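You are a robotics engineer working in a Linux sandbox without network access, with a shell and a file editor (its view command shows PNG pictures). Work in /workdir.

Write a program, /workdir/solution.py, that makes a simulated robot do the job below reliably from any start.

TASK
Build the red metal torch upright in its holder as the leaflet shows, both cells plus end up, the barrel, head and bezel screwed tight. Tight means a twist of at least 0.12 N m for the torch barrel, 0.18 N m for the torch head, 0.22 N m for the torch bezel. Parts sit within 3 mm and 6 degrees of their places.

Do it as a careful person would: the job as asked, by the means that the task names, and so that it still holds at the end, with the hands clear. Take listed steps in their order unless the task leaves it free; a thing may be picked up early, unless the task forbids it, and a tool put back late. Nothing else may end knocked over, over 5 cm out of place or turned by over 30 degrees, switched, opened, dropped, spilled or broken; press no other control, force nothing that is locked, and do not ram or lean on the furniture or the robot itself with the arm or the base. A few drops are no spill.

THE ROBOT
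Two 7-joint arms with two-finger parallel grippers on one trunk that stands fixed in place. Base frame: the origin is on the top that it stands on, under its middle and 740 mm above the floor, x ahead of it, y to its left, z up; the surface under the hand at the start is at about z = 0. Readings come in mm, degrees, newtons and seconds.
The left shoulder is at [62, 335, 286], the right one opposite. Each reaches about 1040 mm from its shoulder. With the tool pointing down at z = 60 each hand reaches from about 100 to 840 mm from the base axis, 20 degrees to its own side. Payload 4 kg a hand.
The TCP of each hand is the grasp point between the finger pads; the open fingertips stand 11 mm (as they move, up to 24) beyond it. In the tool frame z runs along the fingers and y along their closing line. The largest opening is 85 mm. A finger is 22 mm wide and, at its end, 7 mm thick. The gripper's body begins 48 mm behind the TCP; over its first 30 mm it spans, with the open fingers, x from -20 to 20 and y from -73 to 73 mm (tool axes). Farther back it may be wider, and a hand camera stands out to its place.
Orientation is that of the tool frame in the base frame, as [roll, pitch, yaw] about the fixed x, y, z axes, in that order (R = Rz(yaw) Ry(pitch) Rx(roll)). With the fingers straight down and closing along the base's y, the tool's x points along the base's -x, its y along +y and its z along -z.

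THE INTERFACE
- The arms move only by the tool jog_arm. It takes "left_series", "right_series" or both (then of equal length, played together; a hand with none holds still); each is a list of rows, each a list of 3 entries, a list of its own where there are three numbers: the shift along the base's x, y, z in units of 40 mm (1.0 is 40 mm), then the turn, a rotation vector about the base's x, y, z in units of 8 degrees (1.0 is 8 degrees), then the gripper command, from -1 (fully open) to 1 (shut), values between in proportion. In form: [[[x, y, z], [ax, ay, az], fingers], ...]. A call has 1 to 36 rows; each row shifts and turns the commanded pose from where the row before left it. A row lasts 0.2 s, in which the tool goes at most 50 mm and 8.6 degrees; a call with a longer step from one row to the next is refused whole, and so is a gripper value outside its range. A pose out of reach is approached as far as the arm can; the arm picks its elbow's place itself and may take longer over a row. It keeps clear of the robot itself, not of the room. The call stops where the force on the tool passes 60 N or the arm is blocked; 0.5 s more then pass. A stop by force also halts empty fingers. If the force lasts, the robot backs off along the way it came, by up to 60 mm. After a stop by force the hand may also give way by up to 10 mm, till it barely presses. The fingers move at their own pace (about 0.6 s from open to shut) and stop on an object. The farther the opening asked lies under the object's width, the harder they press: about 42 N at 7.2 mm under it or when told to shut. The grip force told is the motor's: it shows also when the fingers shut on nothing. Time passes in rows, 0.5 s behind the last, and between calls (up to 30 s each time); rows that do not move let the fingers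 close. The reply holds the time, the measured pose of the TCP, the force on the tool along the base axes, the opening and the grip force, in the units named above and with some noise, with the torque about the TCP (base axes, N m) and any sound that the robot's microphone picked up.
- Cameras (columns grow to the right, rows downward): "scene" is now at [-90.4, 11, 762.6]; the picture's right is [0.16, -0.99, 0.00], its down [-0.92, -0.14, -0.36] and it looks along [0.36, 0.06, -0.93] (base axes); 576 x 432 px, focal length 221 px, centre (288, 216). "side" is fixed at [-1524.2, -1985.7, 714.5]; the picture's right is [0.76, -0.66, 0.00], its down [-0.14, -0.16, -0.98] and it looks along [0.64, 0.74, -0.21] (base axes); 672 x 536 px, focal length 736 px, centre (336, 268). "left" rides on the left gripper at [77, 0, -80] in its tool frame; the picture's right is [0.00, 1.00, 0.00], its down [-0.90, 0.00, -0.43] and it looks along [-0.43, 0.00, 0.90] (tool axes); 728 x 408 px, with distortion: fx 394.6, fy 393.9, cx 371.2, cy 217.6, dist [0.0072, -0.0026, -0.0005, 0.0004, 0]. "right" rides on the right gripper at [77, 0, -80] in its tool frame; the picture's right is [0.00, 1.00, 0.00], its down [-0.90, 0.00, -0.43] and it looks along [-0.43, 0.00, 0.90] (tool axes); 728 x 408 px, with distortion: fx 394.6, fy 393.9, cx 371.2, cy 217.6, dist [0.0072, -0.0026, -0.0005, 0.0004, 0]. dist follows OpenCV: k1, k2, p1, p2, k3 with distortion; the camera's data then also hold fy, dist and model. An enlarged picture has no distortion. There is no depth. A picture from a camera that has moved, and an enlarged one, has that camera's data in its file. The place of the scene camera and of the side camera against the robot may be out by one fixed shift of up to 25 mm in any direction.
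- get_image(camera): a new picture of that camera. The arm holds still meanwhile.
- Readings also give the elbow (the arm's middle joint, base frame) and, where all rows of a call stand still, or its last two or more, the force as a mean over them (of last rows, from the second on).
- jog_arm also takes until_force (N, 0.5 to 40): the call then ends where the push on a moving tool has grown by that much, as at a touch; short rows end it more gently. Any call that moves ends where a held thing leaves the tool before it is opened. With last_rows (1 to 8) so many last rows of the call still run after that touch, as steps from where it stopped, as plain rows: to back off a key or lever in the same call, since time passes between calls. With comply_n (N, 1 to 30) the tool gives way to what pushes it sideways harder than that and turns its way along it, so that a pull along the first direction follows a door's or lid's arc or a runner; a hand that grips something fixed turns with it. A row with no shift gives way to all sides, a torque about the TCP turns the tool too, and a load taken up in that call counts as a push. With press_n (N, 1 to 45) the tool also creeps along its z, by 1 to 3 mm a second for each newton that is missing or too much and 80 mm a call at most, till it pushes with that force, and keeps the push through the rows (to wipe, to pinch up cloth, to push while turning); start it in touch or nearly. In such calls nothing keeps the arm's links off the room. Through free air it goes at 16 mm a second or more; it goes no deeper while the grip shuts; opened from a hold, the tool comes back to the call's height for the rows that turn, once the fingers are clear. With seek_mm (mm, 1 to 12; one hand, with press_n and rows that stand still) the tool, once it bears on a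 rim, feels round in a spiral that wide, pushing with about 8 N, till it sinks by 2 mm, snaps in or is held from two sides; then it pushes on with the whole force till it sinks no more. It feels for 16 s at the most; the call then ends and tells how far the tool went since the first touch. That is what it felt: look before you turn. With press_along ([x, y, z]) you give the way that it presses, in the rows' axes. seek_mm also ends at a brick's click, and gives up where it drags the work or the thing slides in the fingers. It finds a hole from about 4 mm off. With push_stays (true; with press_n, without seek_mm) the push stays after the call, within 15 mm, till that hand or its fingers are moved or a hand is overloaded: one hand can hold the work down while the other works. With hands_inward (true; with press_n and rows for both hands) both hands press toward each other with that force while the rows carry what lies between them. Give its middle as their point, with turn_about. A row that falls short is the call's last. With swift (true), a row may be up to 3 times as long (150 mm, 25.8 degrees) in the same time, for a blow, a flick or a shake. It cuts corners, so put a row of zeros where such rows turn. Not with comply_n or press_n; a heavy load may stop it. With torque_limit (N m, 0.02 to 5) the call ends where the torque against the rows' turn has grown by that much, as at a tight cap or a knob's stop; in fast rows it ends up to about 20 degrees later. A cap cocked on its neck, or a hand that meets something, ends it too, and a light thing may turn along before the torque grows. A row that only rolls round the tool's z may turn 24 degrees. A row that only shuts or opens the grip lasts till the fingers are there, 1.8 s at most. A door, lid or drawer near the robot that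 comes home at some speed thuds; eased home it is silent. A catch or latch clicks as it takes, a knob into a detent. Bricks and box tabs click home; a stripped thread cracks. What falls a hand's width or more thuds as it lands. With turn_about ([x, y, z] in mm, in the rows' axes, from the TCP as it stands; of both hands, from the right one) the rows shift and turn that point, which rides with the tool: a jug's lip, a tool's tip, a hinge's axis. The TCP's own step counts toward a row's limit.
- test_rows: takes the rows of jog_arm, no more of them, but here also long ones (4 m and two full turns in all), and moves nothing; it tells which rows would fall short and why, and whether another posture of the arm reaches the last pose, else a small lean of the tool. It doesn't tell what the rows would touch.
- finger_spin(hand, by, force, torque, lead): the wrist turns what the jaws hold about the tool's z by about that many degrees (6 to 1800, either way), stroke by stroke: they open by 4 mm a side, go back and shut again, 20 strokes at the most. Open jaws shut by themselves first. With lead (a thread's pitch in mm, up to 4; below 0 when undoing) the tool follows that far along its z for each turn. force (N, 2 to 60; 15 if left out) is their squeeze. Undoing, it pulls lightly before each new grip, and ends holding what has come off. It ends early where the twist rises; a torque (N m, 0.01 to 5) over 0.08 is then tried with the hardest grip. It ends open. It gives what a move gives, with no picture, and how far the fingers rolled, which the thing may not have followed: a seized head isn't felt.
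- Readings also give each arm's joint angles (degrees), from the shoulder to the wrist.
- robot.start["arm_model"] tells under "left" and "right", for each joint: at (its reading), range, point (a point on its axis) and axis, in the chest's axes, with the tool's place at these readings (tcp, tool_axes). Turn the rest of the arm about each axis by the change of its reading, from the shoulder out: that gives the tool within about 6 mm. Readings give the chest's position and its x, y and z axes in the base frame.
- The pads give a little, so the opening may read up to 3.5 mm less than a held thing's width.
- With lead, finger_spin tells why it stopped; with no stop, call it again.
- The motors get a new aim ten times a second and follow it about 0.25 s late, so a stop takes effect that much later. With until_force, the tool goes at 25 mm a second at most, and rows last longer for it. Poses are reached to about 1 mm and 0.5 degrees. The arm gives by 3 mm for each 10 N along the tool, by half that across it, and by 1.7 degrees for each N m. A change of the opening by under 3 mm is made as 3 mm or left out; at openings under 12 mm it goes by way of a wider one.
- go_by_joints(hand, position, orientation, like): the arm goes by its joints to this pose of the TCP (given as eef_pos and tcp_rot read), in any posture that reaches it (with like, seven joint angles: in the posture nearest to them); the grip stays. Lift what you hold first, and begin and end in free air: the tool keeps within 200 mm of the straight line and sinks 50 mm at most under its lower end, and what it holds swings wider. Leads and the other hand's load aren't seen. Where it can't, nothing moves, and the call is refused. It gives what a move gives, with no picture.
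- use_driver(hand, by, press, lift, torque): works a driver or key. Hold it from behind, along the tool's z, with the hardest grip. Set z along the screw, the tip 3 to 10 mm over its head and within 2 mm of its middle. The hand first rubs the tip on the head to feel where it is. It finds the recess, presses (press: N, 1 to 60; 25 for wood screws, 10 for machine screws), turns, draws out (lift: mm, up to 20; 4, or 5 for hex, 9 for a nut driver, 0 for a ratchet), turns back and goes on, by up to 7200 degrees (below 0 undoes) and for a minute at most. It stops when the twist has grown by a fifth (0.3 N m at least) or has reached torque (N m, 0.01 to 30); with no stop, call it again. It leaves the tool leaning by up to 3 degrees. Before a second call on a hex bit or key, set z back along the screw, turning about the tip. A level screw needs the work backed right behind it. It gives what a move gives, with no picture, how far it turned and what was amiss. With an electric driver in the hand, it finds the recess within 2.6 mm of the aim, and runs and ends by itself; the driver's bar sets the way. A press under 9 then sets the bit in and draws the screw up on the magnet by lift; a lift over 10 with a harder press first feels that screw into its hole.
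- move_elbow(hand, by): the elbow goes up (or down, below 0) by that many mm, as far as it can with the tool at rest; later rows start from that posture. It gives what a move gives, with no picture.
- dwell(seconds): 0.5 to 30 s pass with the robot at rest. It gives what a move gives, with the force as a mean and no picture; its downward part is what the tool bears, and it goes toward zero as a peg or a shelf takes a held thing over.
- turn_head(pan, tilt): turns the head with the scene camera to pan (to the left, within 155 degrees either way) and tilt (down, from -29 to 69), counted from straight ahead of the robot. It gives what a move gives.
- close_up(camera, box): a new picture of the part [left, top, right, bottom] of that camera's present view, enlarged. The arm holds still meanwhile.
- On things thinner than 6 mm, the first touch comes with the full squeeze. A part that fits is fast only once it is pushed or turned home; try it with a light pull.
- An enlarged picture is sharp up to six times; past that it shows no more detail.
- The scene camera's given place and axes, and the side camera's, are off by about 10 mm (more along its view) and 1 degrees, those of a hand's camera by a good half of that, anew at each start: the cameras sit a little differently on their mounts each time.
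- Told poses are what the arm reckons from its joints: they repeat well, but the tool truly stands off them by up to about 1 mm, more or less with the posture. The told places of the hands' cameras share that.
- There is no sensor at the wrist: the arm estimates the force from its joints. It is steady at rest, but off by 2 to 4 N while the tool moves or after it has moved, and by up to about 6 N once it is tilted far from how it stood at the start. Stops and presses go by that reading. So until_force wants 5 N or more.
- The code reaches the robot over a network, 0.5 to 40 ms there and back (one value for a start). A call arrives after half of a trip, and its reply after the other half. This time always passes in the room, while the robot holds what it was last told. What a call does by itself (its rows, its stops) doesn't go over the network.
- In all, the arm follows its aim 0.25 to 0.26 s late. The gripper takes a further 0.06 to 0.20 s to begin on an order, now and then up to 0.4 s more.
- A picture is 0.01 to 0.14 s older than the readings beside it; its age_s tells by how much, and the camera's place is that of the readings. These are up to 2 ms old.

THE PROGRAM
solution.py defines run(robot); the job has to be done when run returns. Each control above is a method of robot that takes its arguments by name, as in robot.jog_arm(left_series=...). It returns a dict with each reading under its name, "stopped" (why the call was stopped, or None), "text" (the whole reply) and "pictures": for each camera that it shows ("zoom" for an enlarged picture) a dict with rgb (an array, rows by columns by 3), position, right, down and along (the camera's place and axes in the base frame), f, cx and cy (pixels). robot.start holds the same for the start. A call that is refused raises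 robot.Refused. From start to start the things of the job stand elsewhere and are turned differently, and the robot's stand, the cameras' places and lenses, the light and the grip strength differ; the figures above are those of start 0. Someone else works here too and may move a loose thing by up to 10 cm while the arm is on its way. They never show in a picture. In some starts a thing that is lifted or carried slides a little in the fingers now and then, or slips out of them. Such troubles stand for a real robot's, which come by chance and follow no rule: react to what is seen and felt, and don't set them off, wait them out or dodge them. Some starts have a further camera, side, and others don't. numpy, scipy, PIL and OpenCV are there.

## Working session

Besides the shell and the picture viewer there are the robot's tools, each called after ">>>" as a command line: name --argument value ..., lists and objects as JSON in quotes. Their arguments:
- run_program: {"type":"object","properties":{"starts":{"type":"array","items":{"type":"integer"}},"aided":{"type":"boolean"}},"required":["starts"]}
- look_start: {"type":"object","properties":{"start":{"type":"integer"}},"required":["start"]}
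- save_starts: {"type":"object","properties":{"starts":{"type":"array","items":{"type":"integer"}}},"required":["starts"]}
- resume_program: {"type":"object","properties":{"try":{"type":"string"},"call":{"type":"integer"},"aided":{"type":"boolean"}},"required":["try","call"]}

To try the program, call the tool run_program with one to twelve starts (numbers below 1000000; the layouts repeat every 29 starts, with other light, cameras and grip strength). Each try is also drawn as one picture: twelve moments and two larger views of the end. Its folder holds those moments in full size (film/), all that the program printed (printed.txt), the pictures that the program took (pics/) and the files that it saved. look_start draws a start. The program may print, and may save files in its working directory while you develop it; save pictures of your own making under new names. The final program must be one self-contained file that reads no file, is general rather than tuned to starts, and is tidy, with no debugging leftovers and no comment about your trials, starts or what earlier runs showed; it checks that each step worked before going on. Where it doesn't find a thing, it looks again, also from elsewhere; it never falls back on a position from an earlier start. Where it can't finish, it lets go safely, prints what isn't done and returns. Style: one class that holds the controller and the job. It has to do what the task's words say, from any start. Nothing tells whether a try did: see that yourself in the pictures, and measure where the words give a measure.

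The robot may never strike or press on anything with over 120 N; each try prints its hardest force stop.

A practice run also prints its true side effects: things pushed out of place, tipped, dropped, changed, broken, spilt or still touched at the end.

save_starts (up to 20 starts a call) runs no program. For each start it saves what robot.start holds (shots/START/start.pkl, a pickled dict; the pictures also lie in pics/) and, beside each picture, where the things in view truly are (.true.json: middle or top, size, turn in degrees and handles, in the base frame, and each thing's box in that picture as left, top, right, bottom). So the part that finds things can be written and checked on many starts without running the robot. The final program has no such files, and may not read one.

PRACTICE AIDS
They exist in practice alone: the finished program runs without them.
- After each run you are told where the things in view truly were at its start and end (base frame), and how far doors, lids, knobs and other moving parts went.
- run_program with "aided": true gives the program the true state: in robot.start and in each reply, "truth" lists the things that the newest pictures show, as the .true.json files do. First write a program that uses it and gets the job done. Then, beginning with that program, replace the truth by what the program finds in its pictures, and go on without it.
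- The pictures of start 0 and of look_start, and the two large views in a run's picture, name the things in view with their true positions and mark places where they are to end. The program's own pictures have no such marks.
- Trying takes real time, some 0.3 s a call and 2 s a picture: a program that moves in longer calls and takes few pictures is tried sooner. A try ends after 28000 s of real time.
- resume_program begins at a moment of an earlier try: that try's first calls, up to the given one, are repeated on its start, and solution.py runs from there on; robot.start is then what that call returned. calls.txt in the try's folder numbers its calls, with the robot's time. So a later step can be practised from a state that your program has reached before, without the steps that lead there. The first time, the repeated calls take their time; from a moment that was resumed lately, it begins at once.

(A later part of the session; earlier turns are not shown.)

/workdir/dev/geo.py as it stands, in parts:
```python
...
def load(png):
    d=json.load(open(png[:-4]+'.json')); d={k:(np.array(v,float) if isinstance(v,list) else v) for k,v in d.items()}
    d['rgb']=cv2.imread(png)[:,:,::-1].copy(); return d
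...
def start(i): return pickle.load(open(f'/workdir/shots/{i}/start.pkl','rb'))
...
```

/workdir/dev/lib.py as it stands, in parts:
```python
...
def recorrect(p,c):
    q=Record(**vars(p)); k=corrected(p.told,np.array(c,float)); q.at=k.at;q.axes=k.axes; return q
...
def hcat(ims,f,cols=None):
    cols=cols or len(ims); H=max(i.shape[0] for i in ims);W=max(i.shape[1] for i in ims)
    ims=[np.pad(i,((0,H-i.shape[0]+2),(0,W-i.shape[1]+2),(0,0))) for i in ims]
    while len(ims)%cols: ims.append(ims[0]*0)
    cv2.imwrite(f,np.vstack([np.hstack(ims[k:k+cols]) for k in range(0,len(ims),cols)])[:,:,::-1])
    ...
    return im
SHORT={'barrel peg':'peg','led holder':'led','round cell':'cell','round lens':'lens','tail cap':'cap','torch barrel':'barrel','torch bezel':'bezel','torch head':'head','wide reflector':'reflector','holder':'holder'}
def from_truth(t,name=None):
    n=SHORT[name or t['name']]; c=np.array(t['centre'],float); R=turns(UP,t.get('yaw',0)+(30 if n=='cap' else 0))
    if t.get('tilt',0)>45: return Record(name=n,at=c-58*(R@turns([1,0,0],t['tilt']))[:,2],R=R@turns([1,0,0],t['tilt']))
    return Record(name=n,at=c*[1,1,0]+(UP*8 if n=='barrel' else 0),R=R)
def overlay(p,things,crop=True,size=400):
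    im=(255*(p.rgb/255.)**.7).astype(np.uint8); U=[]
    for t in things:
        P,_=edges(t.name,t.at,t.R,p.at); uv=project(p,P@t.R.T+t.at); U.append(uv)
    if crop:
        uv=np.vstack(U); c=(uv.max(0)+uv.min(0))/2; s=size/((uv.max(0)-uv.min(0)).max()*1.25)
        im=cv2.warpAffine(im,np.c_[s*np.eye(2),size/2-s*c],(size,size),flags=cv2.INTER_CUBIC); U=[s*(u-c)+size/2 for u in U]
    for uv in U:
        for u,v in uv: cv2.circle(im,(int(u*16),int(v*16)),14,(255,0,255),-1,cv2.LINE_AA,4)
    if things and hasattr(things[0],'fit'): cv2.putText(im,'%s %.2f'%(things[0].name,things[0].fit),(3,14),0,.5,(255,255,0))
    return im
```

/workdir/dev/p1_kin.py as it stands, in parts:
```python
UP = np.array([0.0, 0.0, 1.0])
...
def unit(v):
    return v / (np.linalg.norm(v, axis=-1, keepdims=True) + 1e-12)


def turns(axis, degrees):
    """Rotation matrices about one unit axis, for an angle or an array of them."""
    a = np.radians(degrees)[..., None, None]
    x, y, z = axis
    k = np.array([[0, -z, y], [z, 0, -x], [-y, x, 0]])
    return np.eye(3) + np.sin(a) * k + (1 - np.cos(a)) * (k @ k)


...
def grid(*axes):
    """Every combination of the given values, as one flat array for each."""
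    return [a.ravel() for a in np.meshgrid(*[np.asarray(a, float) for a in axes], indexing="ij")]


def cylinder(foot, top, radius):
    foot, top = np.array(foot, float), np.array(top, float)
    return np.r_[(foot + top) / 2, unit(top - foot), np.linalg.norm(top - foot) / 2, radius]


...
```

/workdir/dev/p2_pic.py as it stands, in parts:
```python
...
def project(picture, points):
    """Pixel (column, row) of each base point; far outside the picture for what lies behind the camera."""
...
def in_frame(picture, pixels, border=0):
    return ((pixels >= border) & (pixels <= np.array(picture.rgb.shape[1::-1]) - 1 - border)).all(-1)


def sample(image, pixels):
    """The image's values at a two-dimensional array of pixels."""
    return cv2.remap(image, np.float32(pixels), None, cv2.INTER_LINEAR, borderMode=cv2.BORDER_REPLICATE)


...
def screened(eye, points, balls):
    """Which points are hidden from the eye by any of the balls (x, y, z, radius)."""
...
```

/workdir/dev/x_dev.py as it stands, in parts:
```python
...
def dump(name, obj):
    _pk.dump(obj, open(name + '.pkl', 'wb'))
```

View /tmp/a.png

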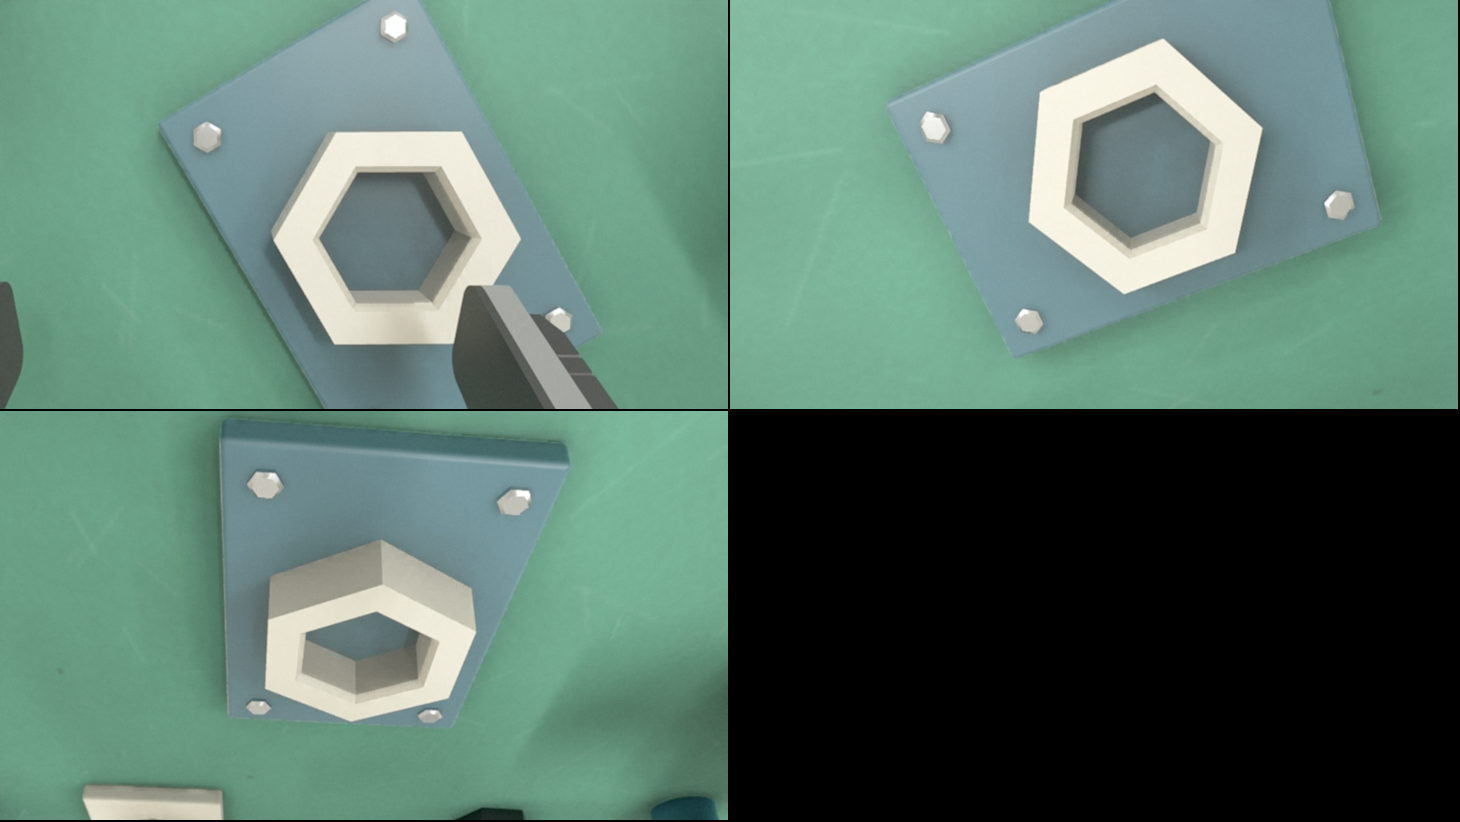

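```bash
cd /workdir; cat > /tmp/h2.py <<'E'
exec(open('dev/lib.py').read())
pics=[p for p in pickle.load(open('runs/008_start9/pics.pkl','rb')) if p.name=='holder']
c=np.array([2.4,4.4,-2.4,0.4,-0.7,0])
O=[(0,0),(730,0),(0,411)]
D=[dict(o=[(333,132),(462,132),(520,239),(461,344),(335,344),(275,237)],i=[(356,166),(441,166),(480,238),(438,310),(357,310),(316,238)],p=[(163,124),(597,330)],f=[(452,238),(421,292)],ch=[(439,172),(471,237),(434,303)]),
dict(o=[(1041,92),(1164,39),(1262,129),(1235,252),(1125,294),(1029,221)],i=[(1077,118),(1157,86),(1221,141),(1206,227),(1129,257),(1066,208)],p=[(891,105),(1016,353),(1378,217)],f=[(1131,236),(1074,193)],ch=[(1130,250),(1071,204)]),
dict(o=[(382,585),(474,631),(449,698),(354,720),(266,689),(268,619)],b=[(382,541),(271,576),(472,590)],p=[(221,440),(567,466),(452,727),(229,716)],pb=[(224,421),(566,446)],f=[(355,661),(416,648)],ch=[(356,695),(421,680),(302,674)])]
def model(x):
    cx,cy,yaw,ro,ri,zt,a,b,zp,rf,zf,zc=x[:12]
    hexa=lambda r,z:np.array([[r/np.cos(np.pi/6)*np.cos(t),r/np.cos(np.pi/6)*np.sin(t),z] for t in np.radians(30+60*np.arange(6))])
    rect=lambda z:np.array([[s*a,t*b,z] for s in(-1,1) for t in(-1,1)])
    m=dict(o=hexa(ro,zt),i=hexa(ri,zt),b=hexa(ro,zp),p=rect(zp),pb=rect(0),f=hexa(rf,zf),ch=hexa(rf,zc))
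    return {k:v@turns(UP,yaw).T+[cx,cy,0] for k,v in m.items()}
def res(x):
    m=model(x);r=[]
    for p,o,d in zip(pics,O,D):
        q=recorrect(p,x[12:])
        for k,pts in d.items():
            uv=project(q,m[k])
            for pt in pts:
                e=uv-(np.array(pt)-o); r+=list(e[np.argmin((e**2).sum(1))])
    return np.r_[r,(x[12:]-c)/[2,2,2,.5,.5,.5]]
x=np.r_[177,-27,0,26,17.5,20,35,50,8,16.4,8,18,c]
s=least_squares(res,x,loss='soft_l1'); s=least_squares(res,s.x,loss='soft_l1')
print('cx,cy,yaw,ro,ri,zt,a,b,zp,rf,zf,zc');print(s.x,np.std(s.fun))
E
python3 /tmp/h2.py
```

```text
cx,cy,yaw,ro,ri,zt,a,b,zp,rf,zf,zc
[174.71 -20.58   0.31  26.04  17.58  21.19  37.14  54.     6.26  16.38   7.74  19.52   0.98   2.46  -2.71  -0.21  -0.22  -0.71] 1.689928652273777
```

```bash
cd /workdir; cat > dev/p3_vis.py <<'E'


# ---------------------------------------------------------------- the parts and their shapes

MATERIALS = "mbckwgrdlox"
GRAIN = 0.25


def outline(sides, profile, stretch=1.0):
    """One piece of a part: a round or many-sided section along a profile 'radius,height,material ...'.

    The profile runs outward along the foot, up the outside and inward over the top. A capital
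    material marks a corner of the profile that shows as a reliable edge."""
    rows = [row.split(",") for row in profile.split()]
    corners, materials = np.array([row[:2] for row in rows], float), [row[2] for row in rows]
    dots = np.int32(np.round(corners / GRAIN))
    skin = np.zeros(dots.max(0)[::-1] + 2, np.uint8)
    solid = cv2.fillPoly(skin.copy(), [dots], 1)
    for a, b, material in zip(dots.tolist(), dots[1:].tolist(), materials):
        cv2.line(skin, a, b, MATERIALS.index(material.lower()))
    depth, nearest = ndimage.distance_transform_edt(skin == 0, return_indices=True)
    return Record(sides=sides, stretch=stretch, corners=corners, materials=materials,
                  chart=solid * (depth > 0) * skin[tuple(nearest)])


PIECES = {
    "holder": [outline(4, "0,0,b 37,0,b 37,7.5,B 0,7.5,b", 54 / 37),
               outline(6, "16.4,8,c 26,8,C 26,22,C 17.6,22,C 16.4,20.3,c 16.4,8,c")],
    "peg": [outline(4, "0,0,c 28,0,c 28,6,C 0,6,c"), outline(0, "0,6,c 12.8,6,c 12.8,24,c 11.3,28,c 0,28,c")],
    "cap": [outline(6, "0,0,k 16,0,K 16,22,K 0,22,k"),
            outline(0, "0,22,x 13.2,22,x 13.2,29.6,w 12,31,W 6,31,G 0,31,g")],
    "barrel": [outline(0, "13.7,0,r 16,0,R 16,24,r 16.5,24,r 16.5,80,r 16,80,r 16,106,X 15.3,106,x 15.3,114,r "
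                          "14.8,116,R 13.7,116,r 13.7,0,r")],
    "cell": [outline(0, "0,0,w 13.1,0,B 13.1,32,W 13.1,47.7,w 12.4,48.5,W 3.3,48.5,w 3.3,50,w 0,50,w")],
    "led": [outline(0, "0,0,g 12.4,0,o 13.2,4,o 14.5,4,o 14.5,11.4,G 13.9,12,g 10,12.3,W 2.8,12.3,g 2.3,14,g 0,14,g")],
    "head": [outline(0, "15.7,0,k 19,0,K 19.3,13,k 19,13,k 23.5,29,k 23.5,32,k 22.2,32.5,X 22.2,40,K 21.5,42,K "
                        "20,42,k 18,28,k 10,20,k 15.7,18,k 15.7,0,k")],
    "reflector": [outline(0, "5,0,x 10,0,x 17.5,18,x 17.5,20,x 22,20,x 22,23,W 17.5,23,W 5,2,x 5,0,x")],
    "lens": [outline(0, "0,0,l 15.5,0,l 17,5,l 22,5,L 22,10,L 0,10,l")],
    "bezel": [outline(0, "22.5,0,d 25.5,0,D 25.8,13,d 25.5,16.5,r 24.3,20,R 19,20,R 19,17,d 22.5,17,d 22.5,0,d")],
}
HEIGHT = {name: max(piece.corners[:, 1].max() for piece in pieces) for name, pieces in PIECES.items()}
WIDTH = {name: 2 * pieces[0].corners[:, 0].max() for name, pieces in PIECES.items()}
RADIUS = {**{name: width / 2 for name, width in WIDTH.items()}, "holder": 65.5, "peg": 39.6, "cap": 18.5}


def thing_at(name, at, R=np.eye(3)):
    """A part with the middle of its foot at this place and its axis along the third column of R."""
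    return Record(name=name, at=np.array(at, float), R=np.array(R))


def changed(record, **fields):
    return Record(**{**vars(record), **fields})


def on_axis(thing, share):
    return thing.at + thing.R[:, 2] * HEIGHT[thing.name] * share


def span(name):
    """The radius of a ball round the part's middle that holds it."""
    return np.hypot(RADIUS[name], HEIGHT[name] / 2)


def thing_cylinders(thing):
    """Cylinders that take up the thing's room."""
    found = []
    for piece in PIECES[thing.name]:
        (_, foot), (r, top) = piece.corners.min(0), piece.corners.max(0)
        posts = [(0, 0, r * (1.15 if piece.sides == 6 else 1))]
        if piece.sides == 4:
            long, top = r * piece.stretch, top + 4
            posts = [(0, s * (long - r), r) for s in (-1, 1)]
            posts += [(x, y, 12) for x in (10 - r, r - 10) for y in (10 - long, long - 10)]
        found += [cylinder(thing.at + thing.R @ (x, y, foot), thing.at + thing.R @ (x, y, top), radius)
                  for x, y, radius in posts]
    return found


def section(piece, count):
    """Points round a piece of radius 1, and the level outward normals there."""
    a = (np.arange(count) + 0.5) * 2 * np.pi / count
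    face = np.round(a * piece.sides / (2 * np.pi)) * 2 * np.pi / piece.sides if piece.sides else a
    points = np.c_[np.cos(a), piece.stretch * np.sin(a), 0 * a] / np.cos(a - face)[:, None]
    return points, np.c_[np.cos(face), np.sin(face), 0 * a]


def pierce(thing, origins, directions, stride=0.6):
    """The material that each ray meets first in the thing; 0 where it misses."""
    origins, directions = np.float32((origins - thing.at) @ thing.R), np.float32(directions @ thing.R)
    nearest = (([0, 0, HEIGHT[thing.name] / 2] - origins) * directions).sum(1, keepdims=True)
    along = np.float32(np.maximum(nearest + np.arange(-span(thing.name), span(thing.name), stride), 0.8))
    x, y, z = (origins[..., [k]] + along * directions[:, [k]] for k in range(3))
    met = np.zeros(x.shape, np.uint8)
    for piece in PIECES[thing.name]:
        faces = np.arange(piece.sides // 2) * 2 * np.pi / max(piece.sides, 1)
        r = np.max([np.abs(np.cos(a) * x + np.sin(a) / piece.stretch * y) for a in faces], 0) if piece.sides else np.hypot(x, y)
        met = np.maximum(met, cv2.remap(piece.chart, np.float32(r / GRAIN), z / GRAIN, cv2.INTER_NEAREST))
    return met[np.arange(len(met)), (met > 0).argmax(1)]


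def edges(thing, picture, others=()):
    """Points on the thing's edges that the picture shows and the edges' directions, in the thing's frame."""
    eye = (picture.at - thing.at) @ thing.R
    points, directions = [], []
    for piece in PIECES[thing.name]:
        ring, out = section(piece, 72)
        rises = unit(np.diff(piece.corners, axis=0))
        for k, ((r, z), material) in enumerate(zip(piece.corners, piece.materials)):
            if material.isupper():
                rim = r * ring + z * UP
                seen = np.any([((eye - rim) * (rise[1] * out - rise[0] * UP)).sum(1) > 0
                               for rise in rises[max(k - 1, 0):k + 1]], 0)
                points.append(rim[seen])
                directions.append(np.cross(UP, out[seen]))
            if k < len(rises) and not piece.sides and rises[k, 1] > 0.5 and piece.corners[k + 1, 1] > z + 3:
                end = piece.corners[k + 1]
                lean = (r + (eye[2] - z) * rises[k, 0] / rises[k, 1]) / (np.hypot(*eye[:2]) + 1e-6)
                for turn in (-np.arccos(lean), np.arccos(lean)) if abs(lean) < 1 else ():
                    side = turns(UP, np.degrees(turn)) @ unit(eye * [1, 1, 0])
                    line = np.linspace(piece.corners[k], end, int((end[1] - z) / 1.5) + 2)[1:-1]
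                    points.append(line[:, :1] * side + line[:, 1:] * UP)
                    directions.append(np.tile(rises[k, 0] * side + rises[k, 1] * UP, (len(line), 1)))
    points, directions = np.vstack(points), np.vstack(directions)
    placed = points @ thing.R.T + thing.at
    seen = in_frame(picture, project(picture, placed), 3) & ~screened(picture.at, placed, picture.screens)
    for solid in (thing, *others):
        seen &= pierce(solid, placed, unit(picture.at - placed)) == 0
    return points[seen], directions[seen]


def nudged(thing, x, frame=np.eye(3)):
    """The thing shifted along and turned about the frame's axes, round its top."""
    turn, top = Rotation.from_rotvec(frame @ x[3:], degrees=True).as_matrix(), on_axis(thing, 1)
    return changed(thing, at=top + turn @ (thing.at - top) + frame @ x[:3], R=turn @ thing.R)


def misses(camera, thing, match):
    """How far the thing's edges lie from the matched ones, softened for outliers, in units of their scatter."""
    pixels = project(camera, match.points @ thing.R.T + thing.at)
    miss = ((pixels - match.pixels) * match.normals).sum(1) / match.scatter
    return miss / (1 + miss ** 2) ** 0.25


def fit_edges(picture, thing, sigma, search=3.0, frame=np.eye(3), others=()):
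    """Refines a thing's pose on its edges in the picture, sought up to search away.

    sigma holds how far it may be shifted along and turned about the frame's axes. The result is a
    copy of the thing, whose 'fit' is the share of its edges that were found."""
    points, directions = edges(thing, picture, others)
    if len(points) < 30:
        return changed(thing, fit=0.0)
    scale = picture.focal[0] / np.linalg.norm(on_axis(thing, 1) - picture.at)
    image = cv2.GaussianBlur(np.sqrt(np.float32(picture.rgb) + 4), (0, 0), max(0.6, 0.1 * scale))
    x, sigma, step = np.zeros(6), np.array(sigma, float), max(0.3, 0.06 * scale)

    def pixels_at(y, local=points):
        pose = nudged(thing, y, frame)
        return project(picture, local @ pose.R.T + pose.at)

    def contrast(reach):
        """Edge strength across each edge point, out to reach either way."""
        pixels = pixels_at(x)
        normals = unit(pixels_at(x, points + 0.1 * directions) - pixels) @ [[0, 1], [-1, 0]]
        offsets = np.arange(-int(reach / step) - 2, int(reach / step) + 3) * step
        colours = sample(image, pixels[:, None] + offsets[:, None] * normals[:, None])
        strength = np.linalg.norm(colours[:, 4:] - colours[:, :-4], axis=2)
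        return pixels, normals, offsets[2:-2], strength / (strength + 0.8)

    if search:
        pixels, normals, offsets, strength = contrast(1.6 * search * scale + 2)
        shifts = np.c_[tuple(grid(*[np.linspace(-search, search, int(8 * search) + 1) * scale] * 2))]
        index = np.clip(np.round((normals @ shifts.T - offsets[0]) / step).astype(int), 0, len(offsets) - 1)
        goal = pixels + shifts[np.take_along_axis(ndimage.maximum_filter1d(strength, 5), index, 1).sum(0).argmax()]
        x = least_squares(lambda y: np.r_[(pixels_at(y) - goal).ravel() / scale, y / sigma], x).x
    for window in (1.5, 1.0, 0.7, 0.5, 0.4):
        reach = max(window * scale, 1.6)
        pixels, normals, offsets, strength = contrast(reach)
        peak = (strength[:, 1:-1] >= strength[:, :-2]) & (strength[:, 1:-1] >= strength[:, 2:])
        merit = peak * strength[:, 1:-1] * (1 - 0.5 * (offsets[1:-1] / reach) ** 2)
        found, offset = merit.max(1) > 0.2, offsets[1:-1][merit.argmax(1)]
        match = Record(points=points[found], pixels=(pixels + offset[:, None] * normals)[found],
                       normals=normals[found], scatter=max(0.12 * scale, 0.3))
        x = least_squares(lambda y: np.r_[misses(picture, nudged(thing, y, frame), match) / 4, y / sigma],
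                          x, max_nfev=12).x
    fitted = nudged(thing, x, frame)
    return changed(fitted, match=match, fit=(np.abs(misses(picture, fitted, match)) < 1.5).sum() / len(points))


def shifted_camera(camera, x):
    """The camera moved along and turned about its own axes."""
    return changed(camera, at=camera.at + camera.axes @ x[:3],
                   axes=camera.axes @ Rotation.from_rotvec(x[3:], degrees=True).as_matrix())


def adjust_camera(thing, sigma, sightings):
    """The correction of a hand's camera, and the thing's pose, that best explain (picture, match) pairs of it."""
    mount, joints = np.array([4, 4, 4, 0.5, 0.5, 0.5]), np.array([0.4, 0.4, 0.4, 0.06, 0.06, 0.06])
    spread = np.r_[mount, sigma, np.tile(joints, len(sightings))]

    def residuals(x):
        rows = (x * spread).reshape(-1, 6)
        pose = nudged(thing, rows[1])
        return np.concatenate([x] + [misses(shifted_camera(picture.told, rows[0] + own), pose, match) / 4
                                     for (picture, match), own in zip(sightings, rows[2:])])

    rows = (least_squares(residuals, np.zeros(len(spread)), max_nfev=40).x * spread).reshape(-1, 6)
    return rows[0], nudged(thing, rows[1])
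E
python3 - <<'E'
import re
s=open('/workdir/dev/lib.py').read()
s=s.replace("P,_=edges(t.name,t.at,t.R,p.at)","P,_=edges(t,p,others)").replace("def overlay(p,things,crop=True,size=400):","def overlay(p,things,crop=True,size=400,others=()):")
s=s.replace("if t.get('tilt',0)>45: return Record(name=n,at=c-58*(R@turns([1,0,0],t['tilt']))[:,2],R=R@turns([1,0,0],t['tilt']))","R2=R@turns([0,1,0],t.get('tilt',0))\n    if t.get('tilt',0)>45: return Record(name=n,at=c-HEIGHT[n]/2*R2[:,2],R=R2)")
open('/workdir/dev/lib.py','w').write(s)
E
cat > /tmp/fit.py <<'E'
exec(open('dev/lib.py').read())
pics=[p for p in pickle.load(open('runs/008_start9/pics.pkl','rb')) if p.name!='wide reflector']
c=np.array([1.5,3.4,-2.4,0.1,-0.5,-.4]); ims=[]; obs=[]
for p in pics:
    p=recorrect(p,c); t=from_truth(p.t,p.name); t0=time.time()
    if t.name=='holder': t.at=np.array([175,-21.,0])
    sg=[5,5,3,.01,.01,5 if t.name in('cap','holder','peg','barrel') else .01]
    f=fit_edges(p,t,sg,4); f=fit_edges(p,f,sg,0)
    print(t.name,f.at-t.at,'fit %.2f'%f.fit,'yaw %.1f'%np.degrees(np.arctan2(f.R[1,0],f.R[0,0])),'%.2fs'%(time.time()-t0))
    if t.name!='led' or len(ims)<8: ims.append(overlay(p,[f],size=280))
    obs.append((p,t,f))
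pickle.dump(obs,open('/tmp/obs.pkl','wb'))
hcat(ims,'/tmp/a.png',7)
for n in ('holder','led','cap','bezel','cell','head','lens'):
    o=[x for x in obs if x[1].name==n]; t0=time.time()
    k,t=adjust_camera(o[0][1],[10,10,.01,.01,.01,5],[(p,f.match) for p,_,f in o]); print(n,k,t.at-o[0][1].at,'%.1f'%(time.time()-t0))
E
python3 /tmp/fit.py
```

```text
cap [-0.09  0.27 -1.23] fit 0.99 yaw -92.2 0.08s
cap [-0.34  0.12 -1.44] fit 0.99 yaw -91.9 0.07s
cap [-3.55  4.17 -2.63] fit 0.88 yaw -94.3 0.08s
cell [-0.38  0.39 -0.77] fit 0.97 yaw -81.0 0.07s
cell [-0.49 -0.21 -1.22] fit 0.84 yaw -81.0 0.06s
cell [-2.03  0.39 -1.94] fit 0.85 yaw -81.0 0.07s
led [-0.2  -0.88 -2.14] fit 0.67 yaw 50.0 0.07s
led [-0.49 -0.17  1.64] fit 0.99 yaw 50.0 0.07s
led [ 0.13 -0.24  1.95] fit 1.00 yaw 50.0 0.05s
led [-1.43 -1.38 -1.78] fit 0.74 yaw 50.0 0.06s
led [-1.22  0.3   2.3 ] fit 0.99 yaw 50.0 0.06s
led [0.58 0.09 1.7 ] fit 1.00 yaw 50.0 0.05s
led [-0.45 -0.57  2.25] fit 0.91 yaw 50.0 0.08s
led [-1.5  -0.47  2.18] fit 0.95 yaw 50.0 0.07s
led [-0.44  0.61  2.63] fit 1.00 yaw 50.0 0.05s
lens [ 0.78 -1.26 -0.36] fit 0.94 yaw -134.0 0.05s
lens [ 2.21 -1.43 -2.47] fit 0.99 yaw -134.0 0.05s
head [ 0.95 -0.64  0.1 ] fit 0.99 yaw 150.0 0.07s
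head [ 0.7  -1.04 -1.47] fit 0.81 yaw 150.0 0.07s
head [ 0.45  1.27 -1.83] fit 0.82 yaw 150.0 0.07s
bezel [-0.32 -1.22  0.98] fit 0.77 yaw -83.0 0.08s
bezel [-0.51 -1.41  1.39] fit 0.78 yaw -83.0 0.08s
bezel [ 0.59 -0.83 -1.76] fit 0.76 yaw -83.0 0.08s
barrel [-0.38  1.03 -0.92] fit 0.65 yaw -35.1 0.08s
barrel [ 1.12 -0.29 -1.21] fit 0.73 yaw 143.9 0.08s
barrel [ 1.11  1.25 -2.52] fit 0.66 yaw -35.1 0.08s
peg [ 0.68 -0.43  0.86] fit 0.92 yaw -89.9 0.05s
peg [ 0.28 -0.98 -0.31] fit 0.81 yaw -90.1 0.07s
peg [ 0.68 -0.38 -0.37] fit 0.83 yaw -90.2 0.05s
holder [0.59 0.04 0.31] fit 0.92 yaw 0.2 0.08s
holder [-0.66  0.34  1.99] fit 0.96 yaw -0.2 0.08s
holder [ 0.34 -0.19 -0.43] fit 0.84 yaw -0.4 0.08s
holder [ 1.01  2.42 -1.45 -0.25 -0.23 -0.38] [ 0.1   0.29 -0.  ] 0.1
led [ 1.82  4.47 -1.32  0.58 -0.55 -0.18] [-0.86 -0.53  0.  ] 0.6
cap [ 0.75  2.94 -4.42 -0.18 -0.29 -0.16] [-0.3   0.36  0.  ] 0.1
bezel [-0.67  3.   -1.82 -0.37  0.04 -0.35] [ 0.63 -0.5  -0.  ] 0.1
cell [ 0.55  3.38 -3.67 -0.12 -0.23 -0.4 ] [-0.49 -0.13 -0.  ] 0.1
head [ 0.49  3.36 -3.43 -0.13 -0.3  -0.43] [ 0.36 -0.36  0.  ] 0.1
lens [-0.05  2.89 -3.43 -0.41 -0.03 -0.21] [ 0.61 -0.56 -0.  ] 0.0
```

View /tmp/a.png

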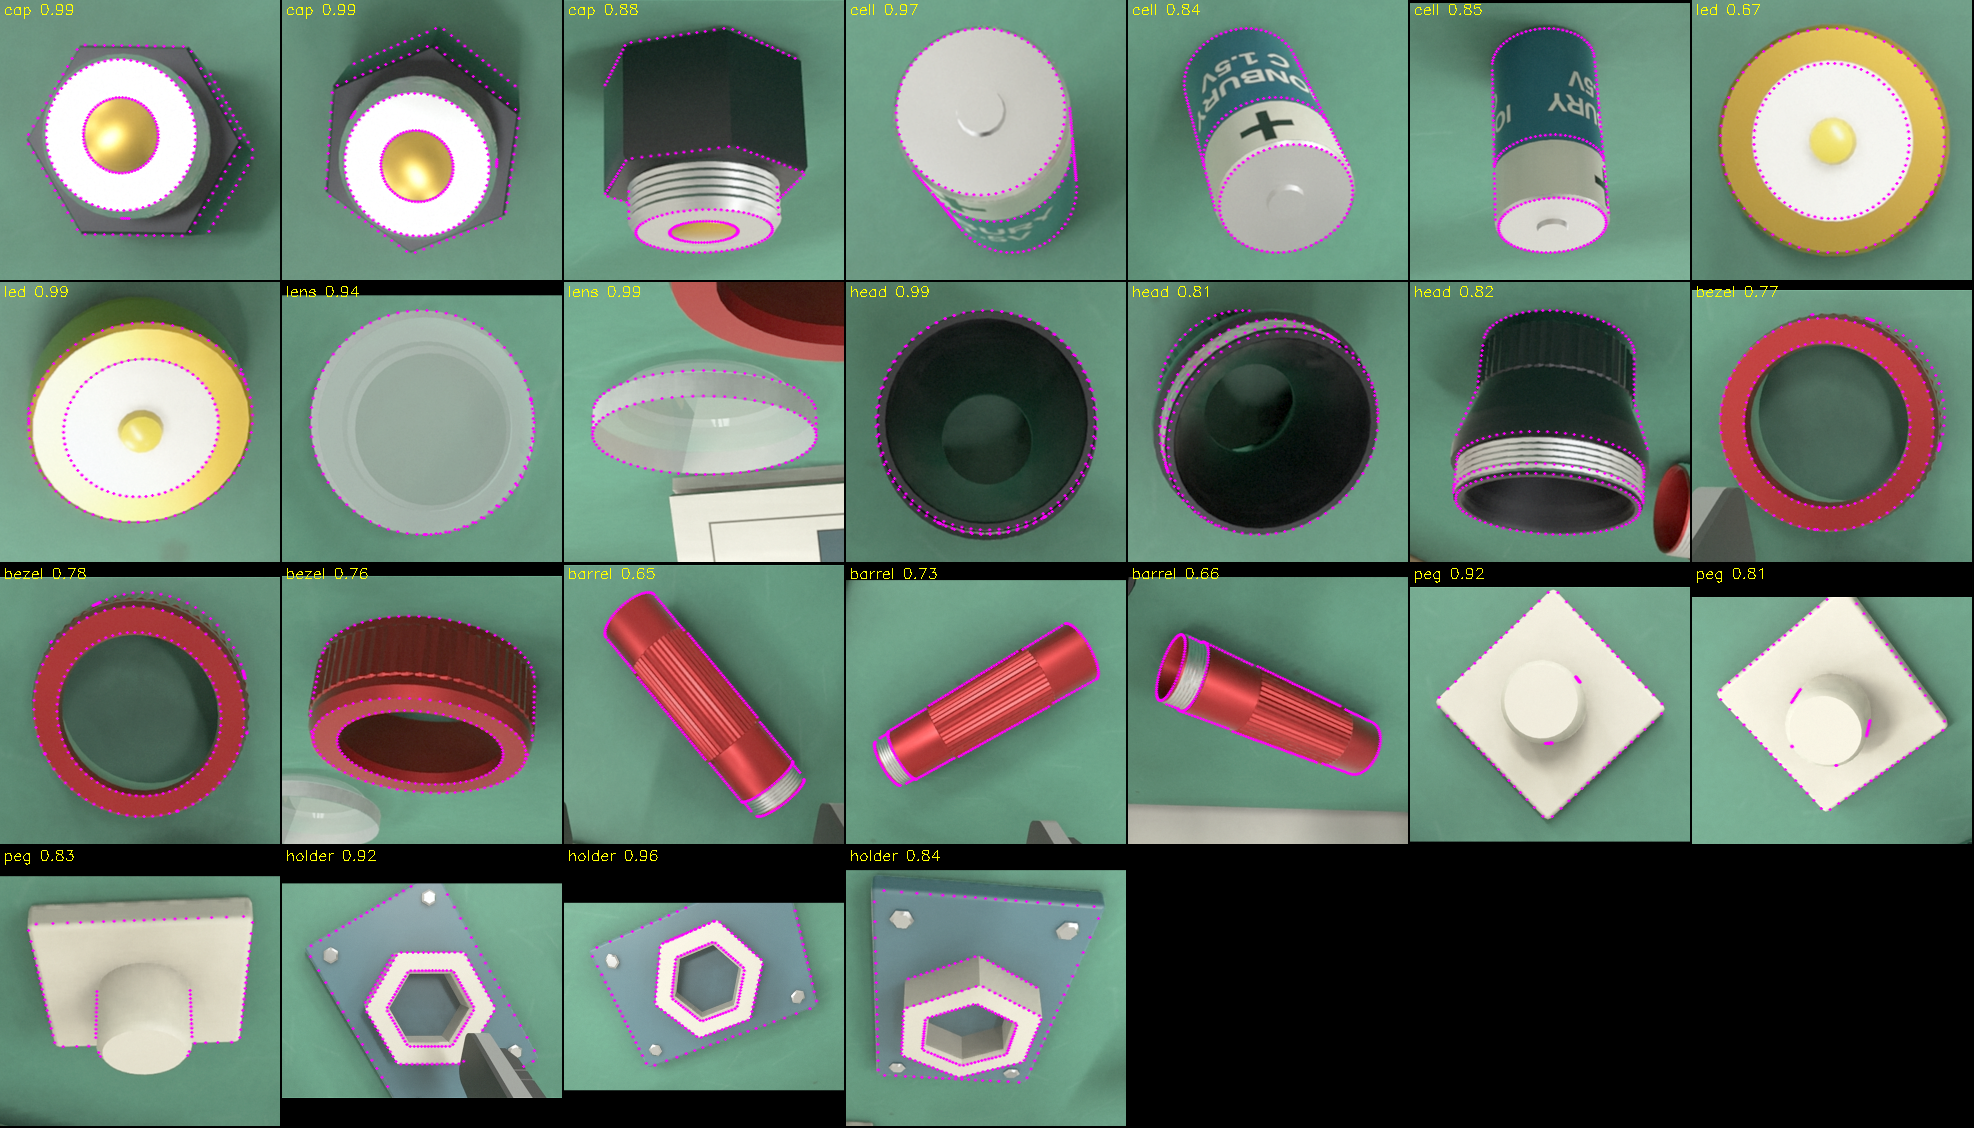

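```bash
cd /workdir; python3 - <<'E'
exec(open('dev/lib.py').read())
s=pickle.load(open('shots/0/start.pkl','rb'))
print(s.keys()); print(s['arm_model']['left']['range']); 
E
cat runs/008_start9/calls.txt | head -30; cat runs/008_start9/printed.txt
```

```text
dict_keys(['stopped', 'text', 'clock', 'left_eef_pos', 'left_tcp_rot', 'left_wrist_force', 'left_ft_torque', 'left_grip_width', 'left_grasp_force', 'left_joint angles', 'left_elbow', 'right_eef_pos', 'right_tcp_rot', 'right_wrist_force', 'right_ft_torque', 'right_grip_width', 'right_grasp_force', 'right_joint angles', 'right_elbow', 'chest position', 'chest axes', 'head pan, tilt', 'pictures', 'arm_model'])
[[-175.0, 175.0], [-126.0, 126.0], [-175.0, 175.0], [2.0, 145.0], [-175.0, 175.0], [-117.0, 117.0], [-175.0, 175.0]]
1 1.3 s turn_head
2 1.3 s get_image
3 2.5 s jog_arm
4 3.6 s jog_arm
5 5.2 s go_by_joints
6 6.7 s go_by_joints
7 7.5 s jog_arm
8 10.0 s go_by_joints
9 12.2 s go_by_joints
10 12.3 s get_image
11 14.5 s go_by_joints
12 14.5 s get_image
13 17.7 s go_by_joints
14 22.9 s go_by_joints
15 23.0 s get_image
16 25.1 s go_by_joints
17 27.2 s go_by_joints
18 28.0 s jog_arm
19 30.4 s go_by_joints
20 32.8 s go_by_joints
21 32.8 s get_image
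22 35.2 s go_by_joints
23 37.5 s go_by_joints
24 37.5 s get_image
25 39.7 s go_by_joints
26 39.7 s get_image
27 42.3 s go_by_joints
28 44.8 s go_by_joints
29 44.8 s get_image
30 47.3 s go_by_joints
```

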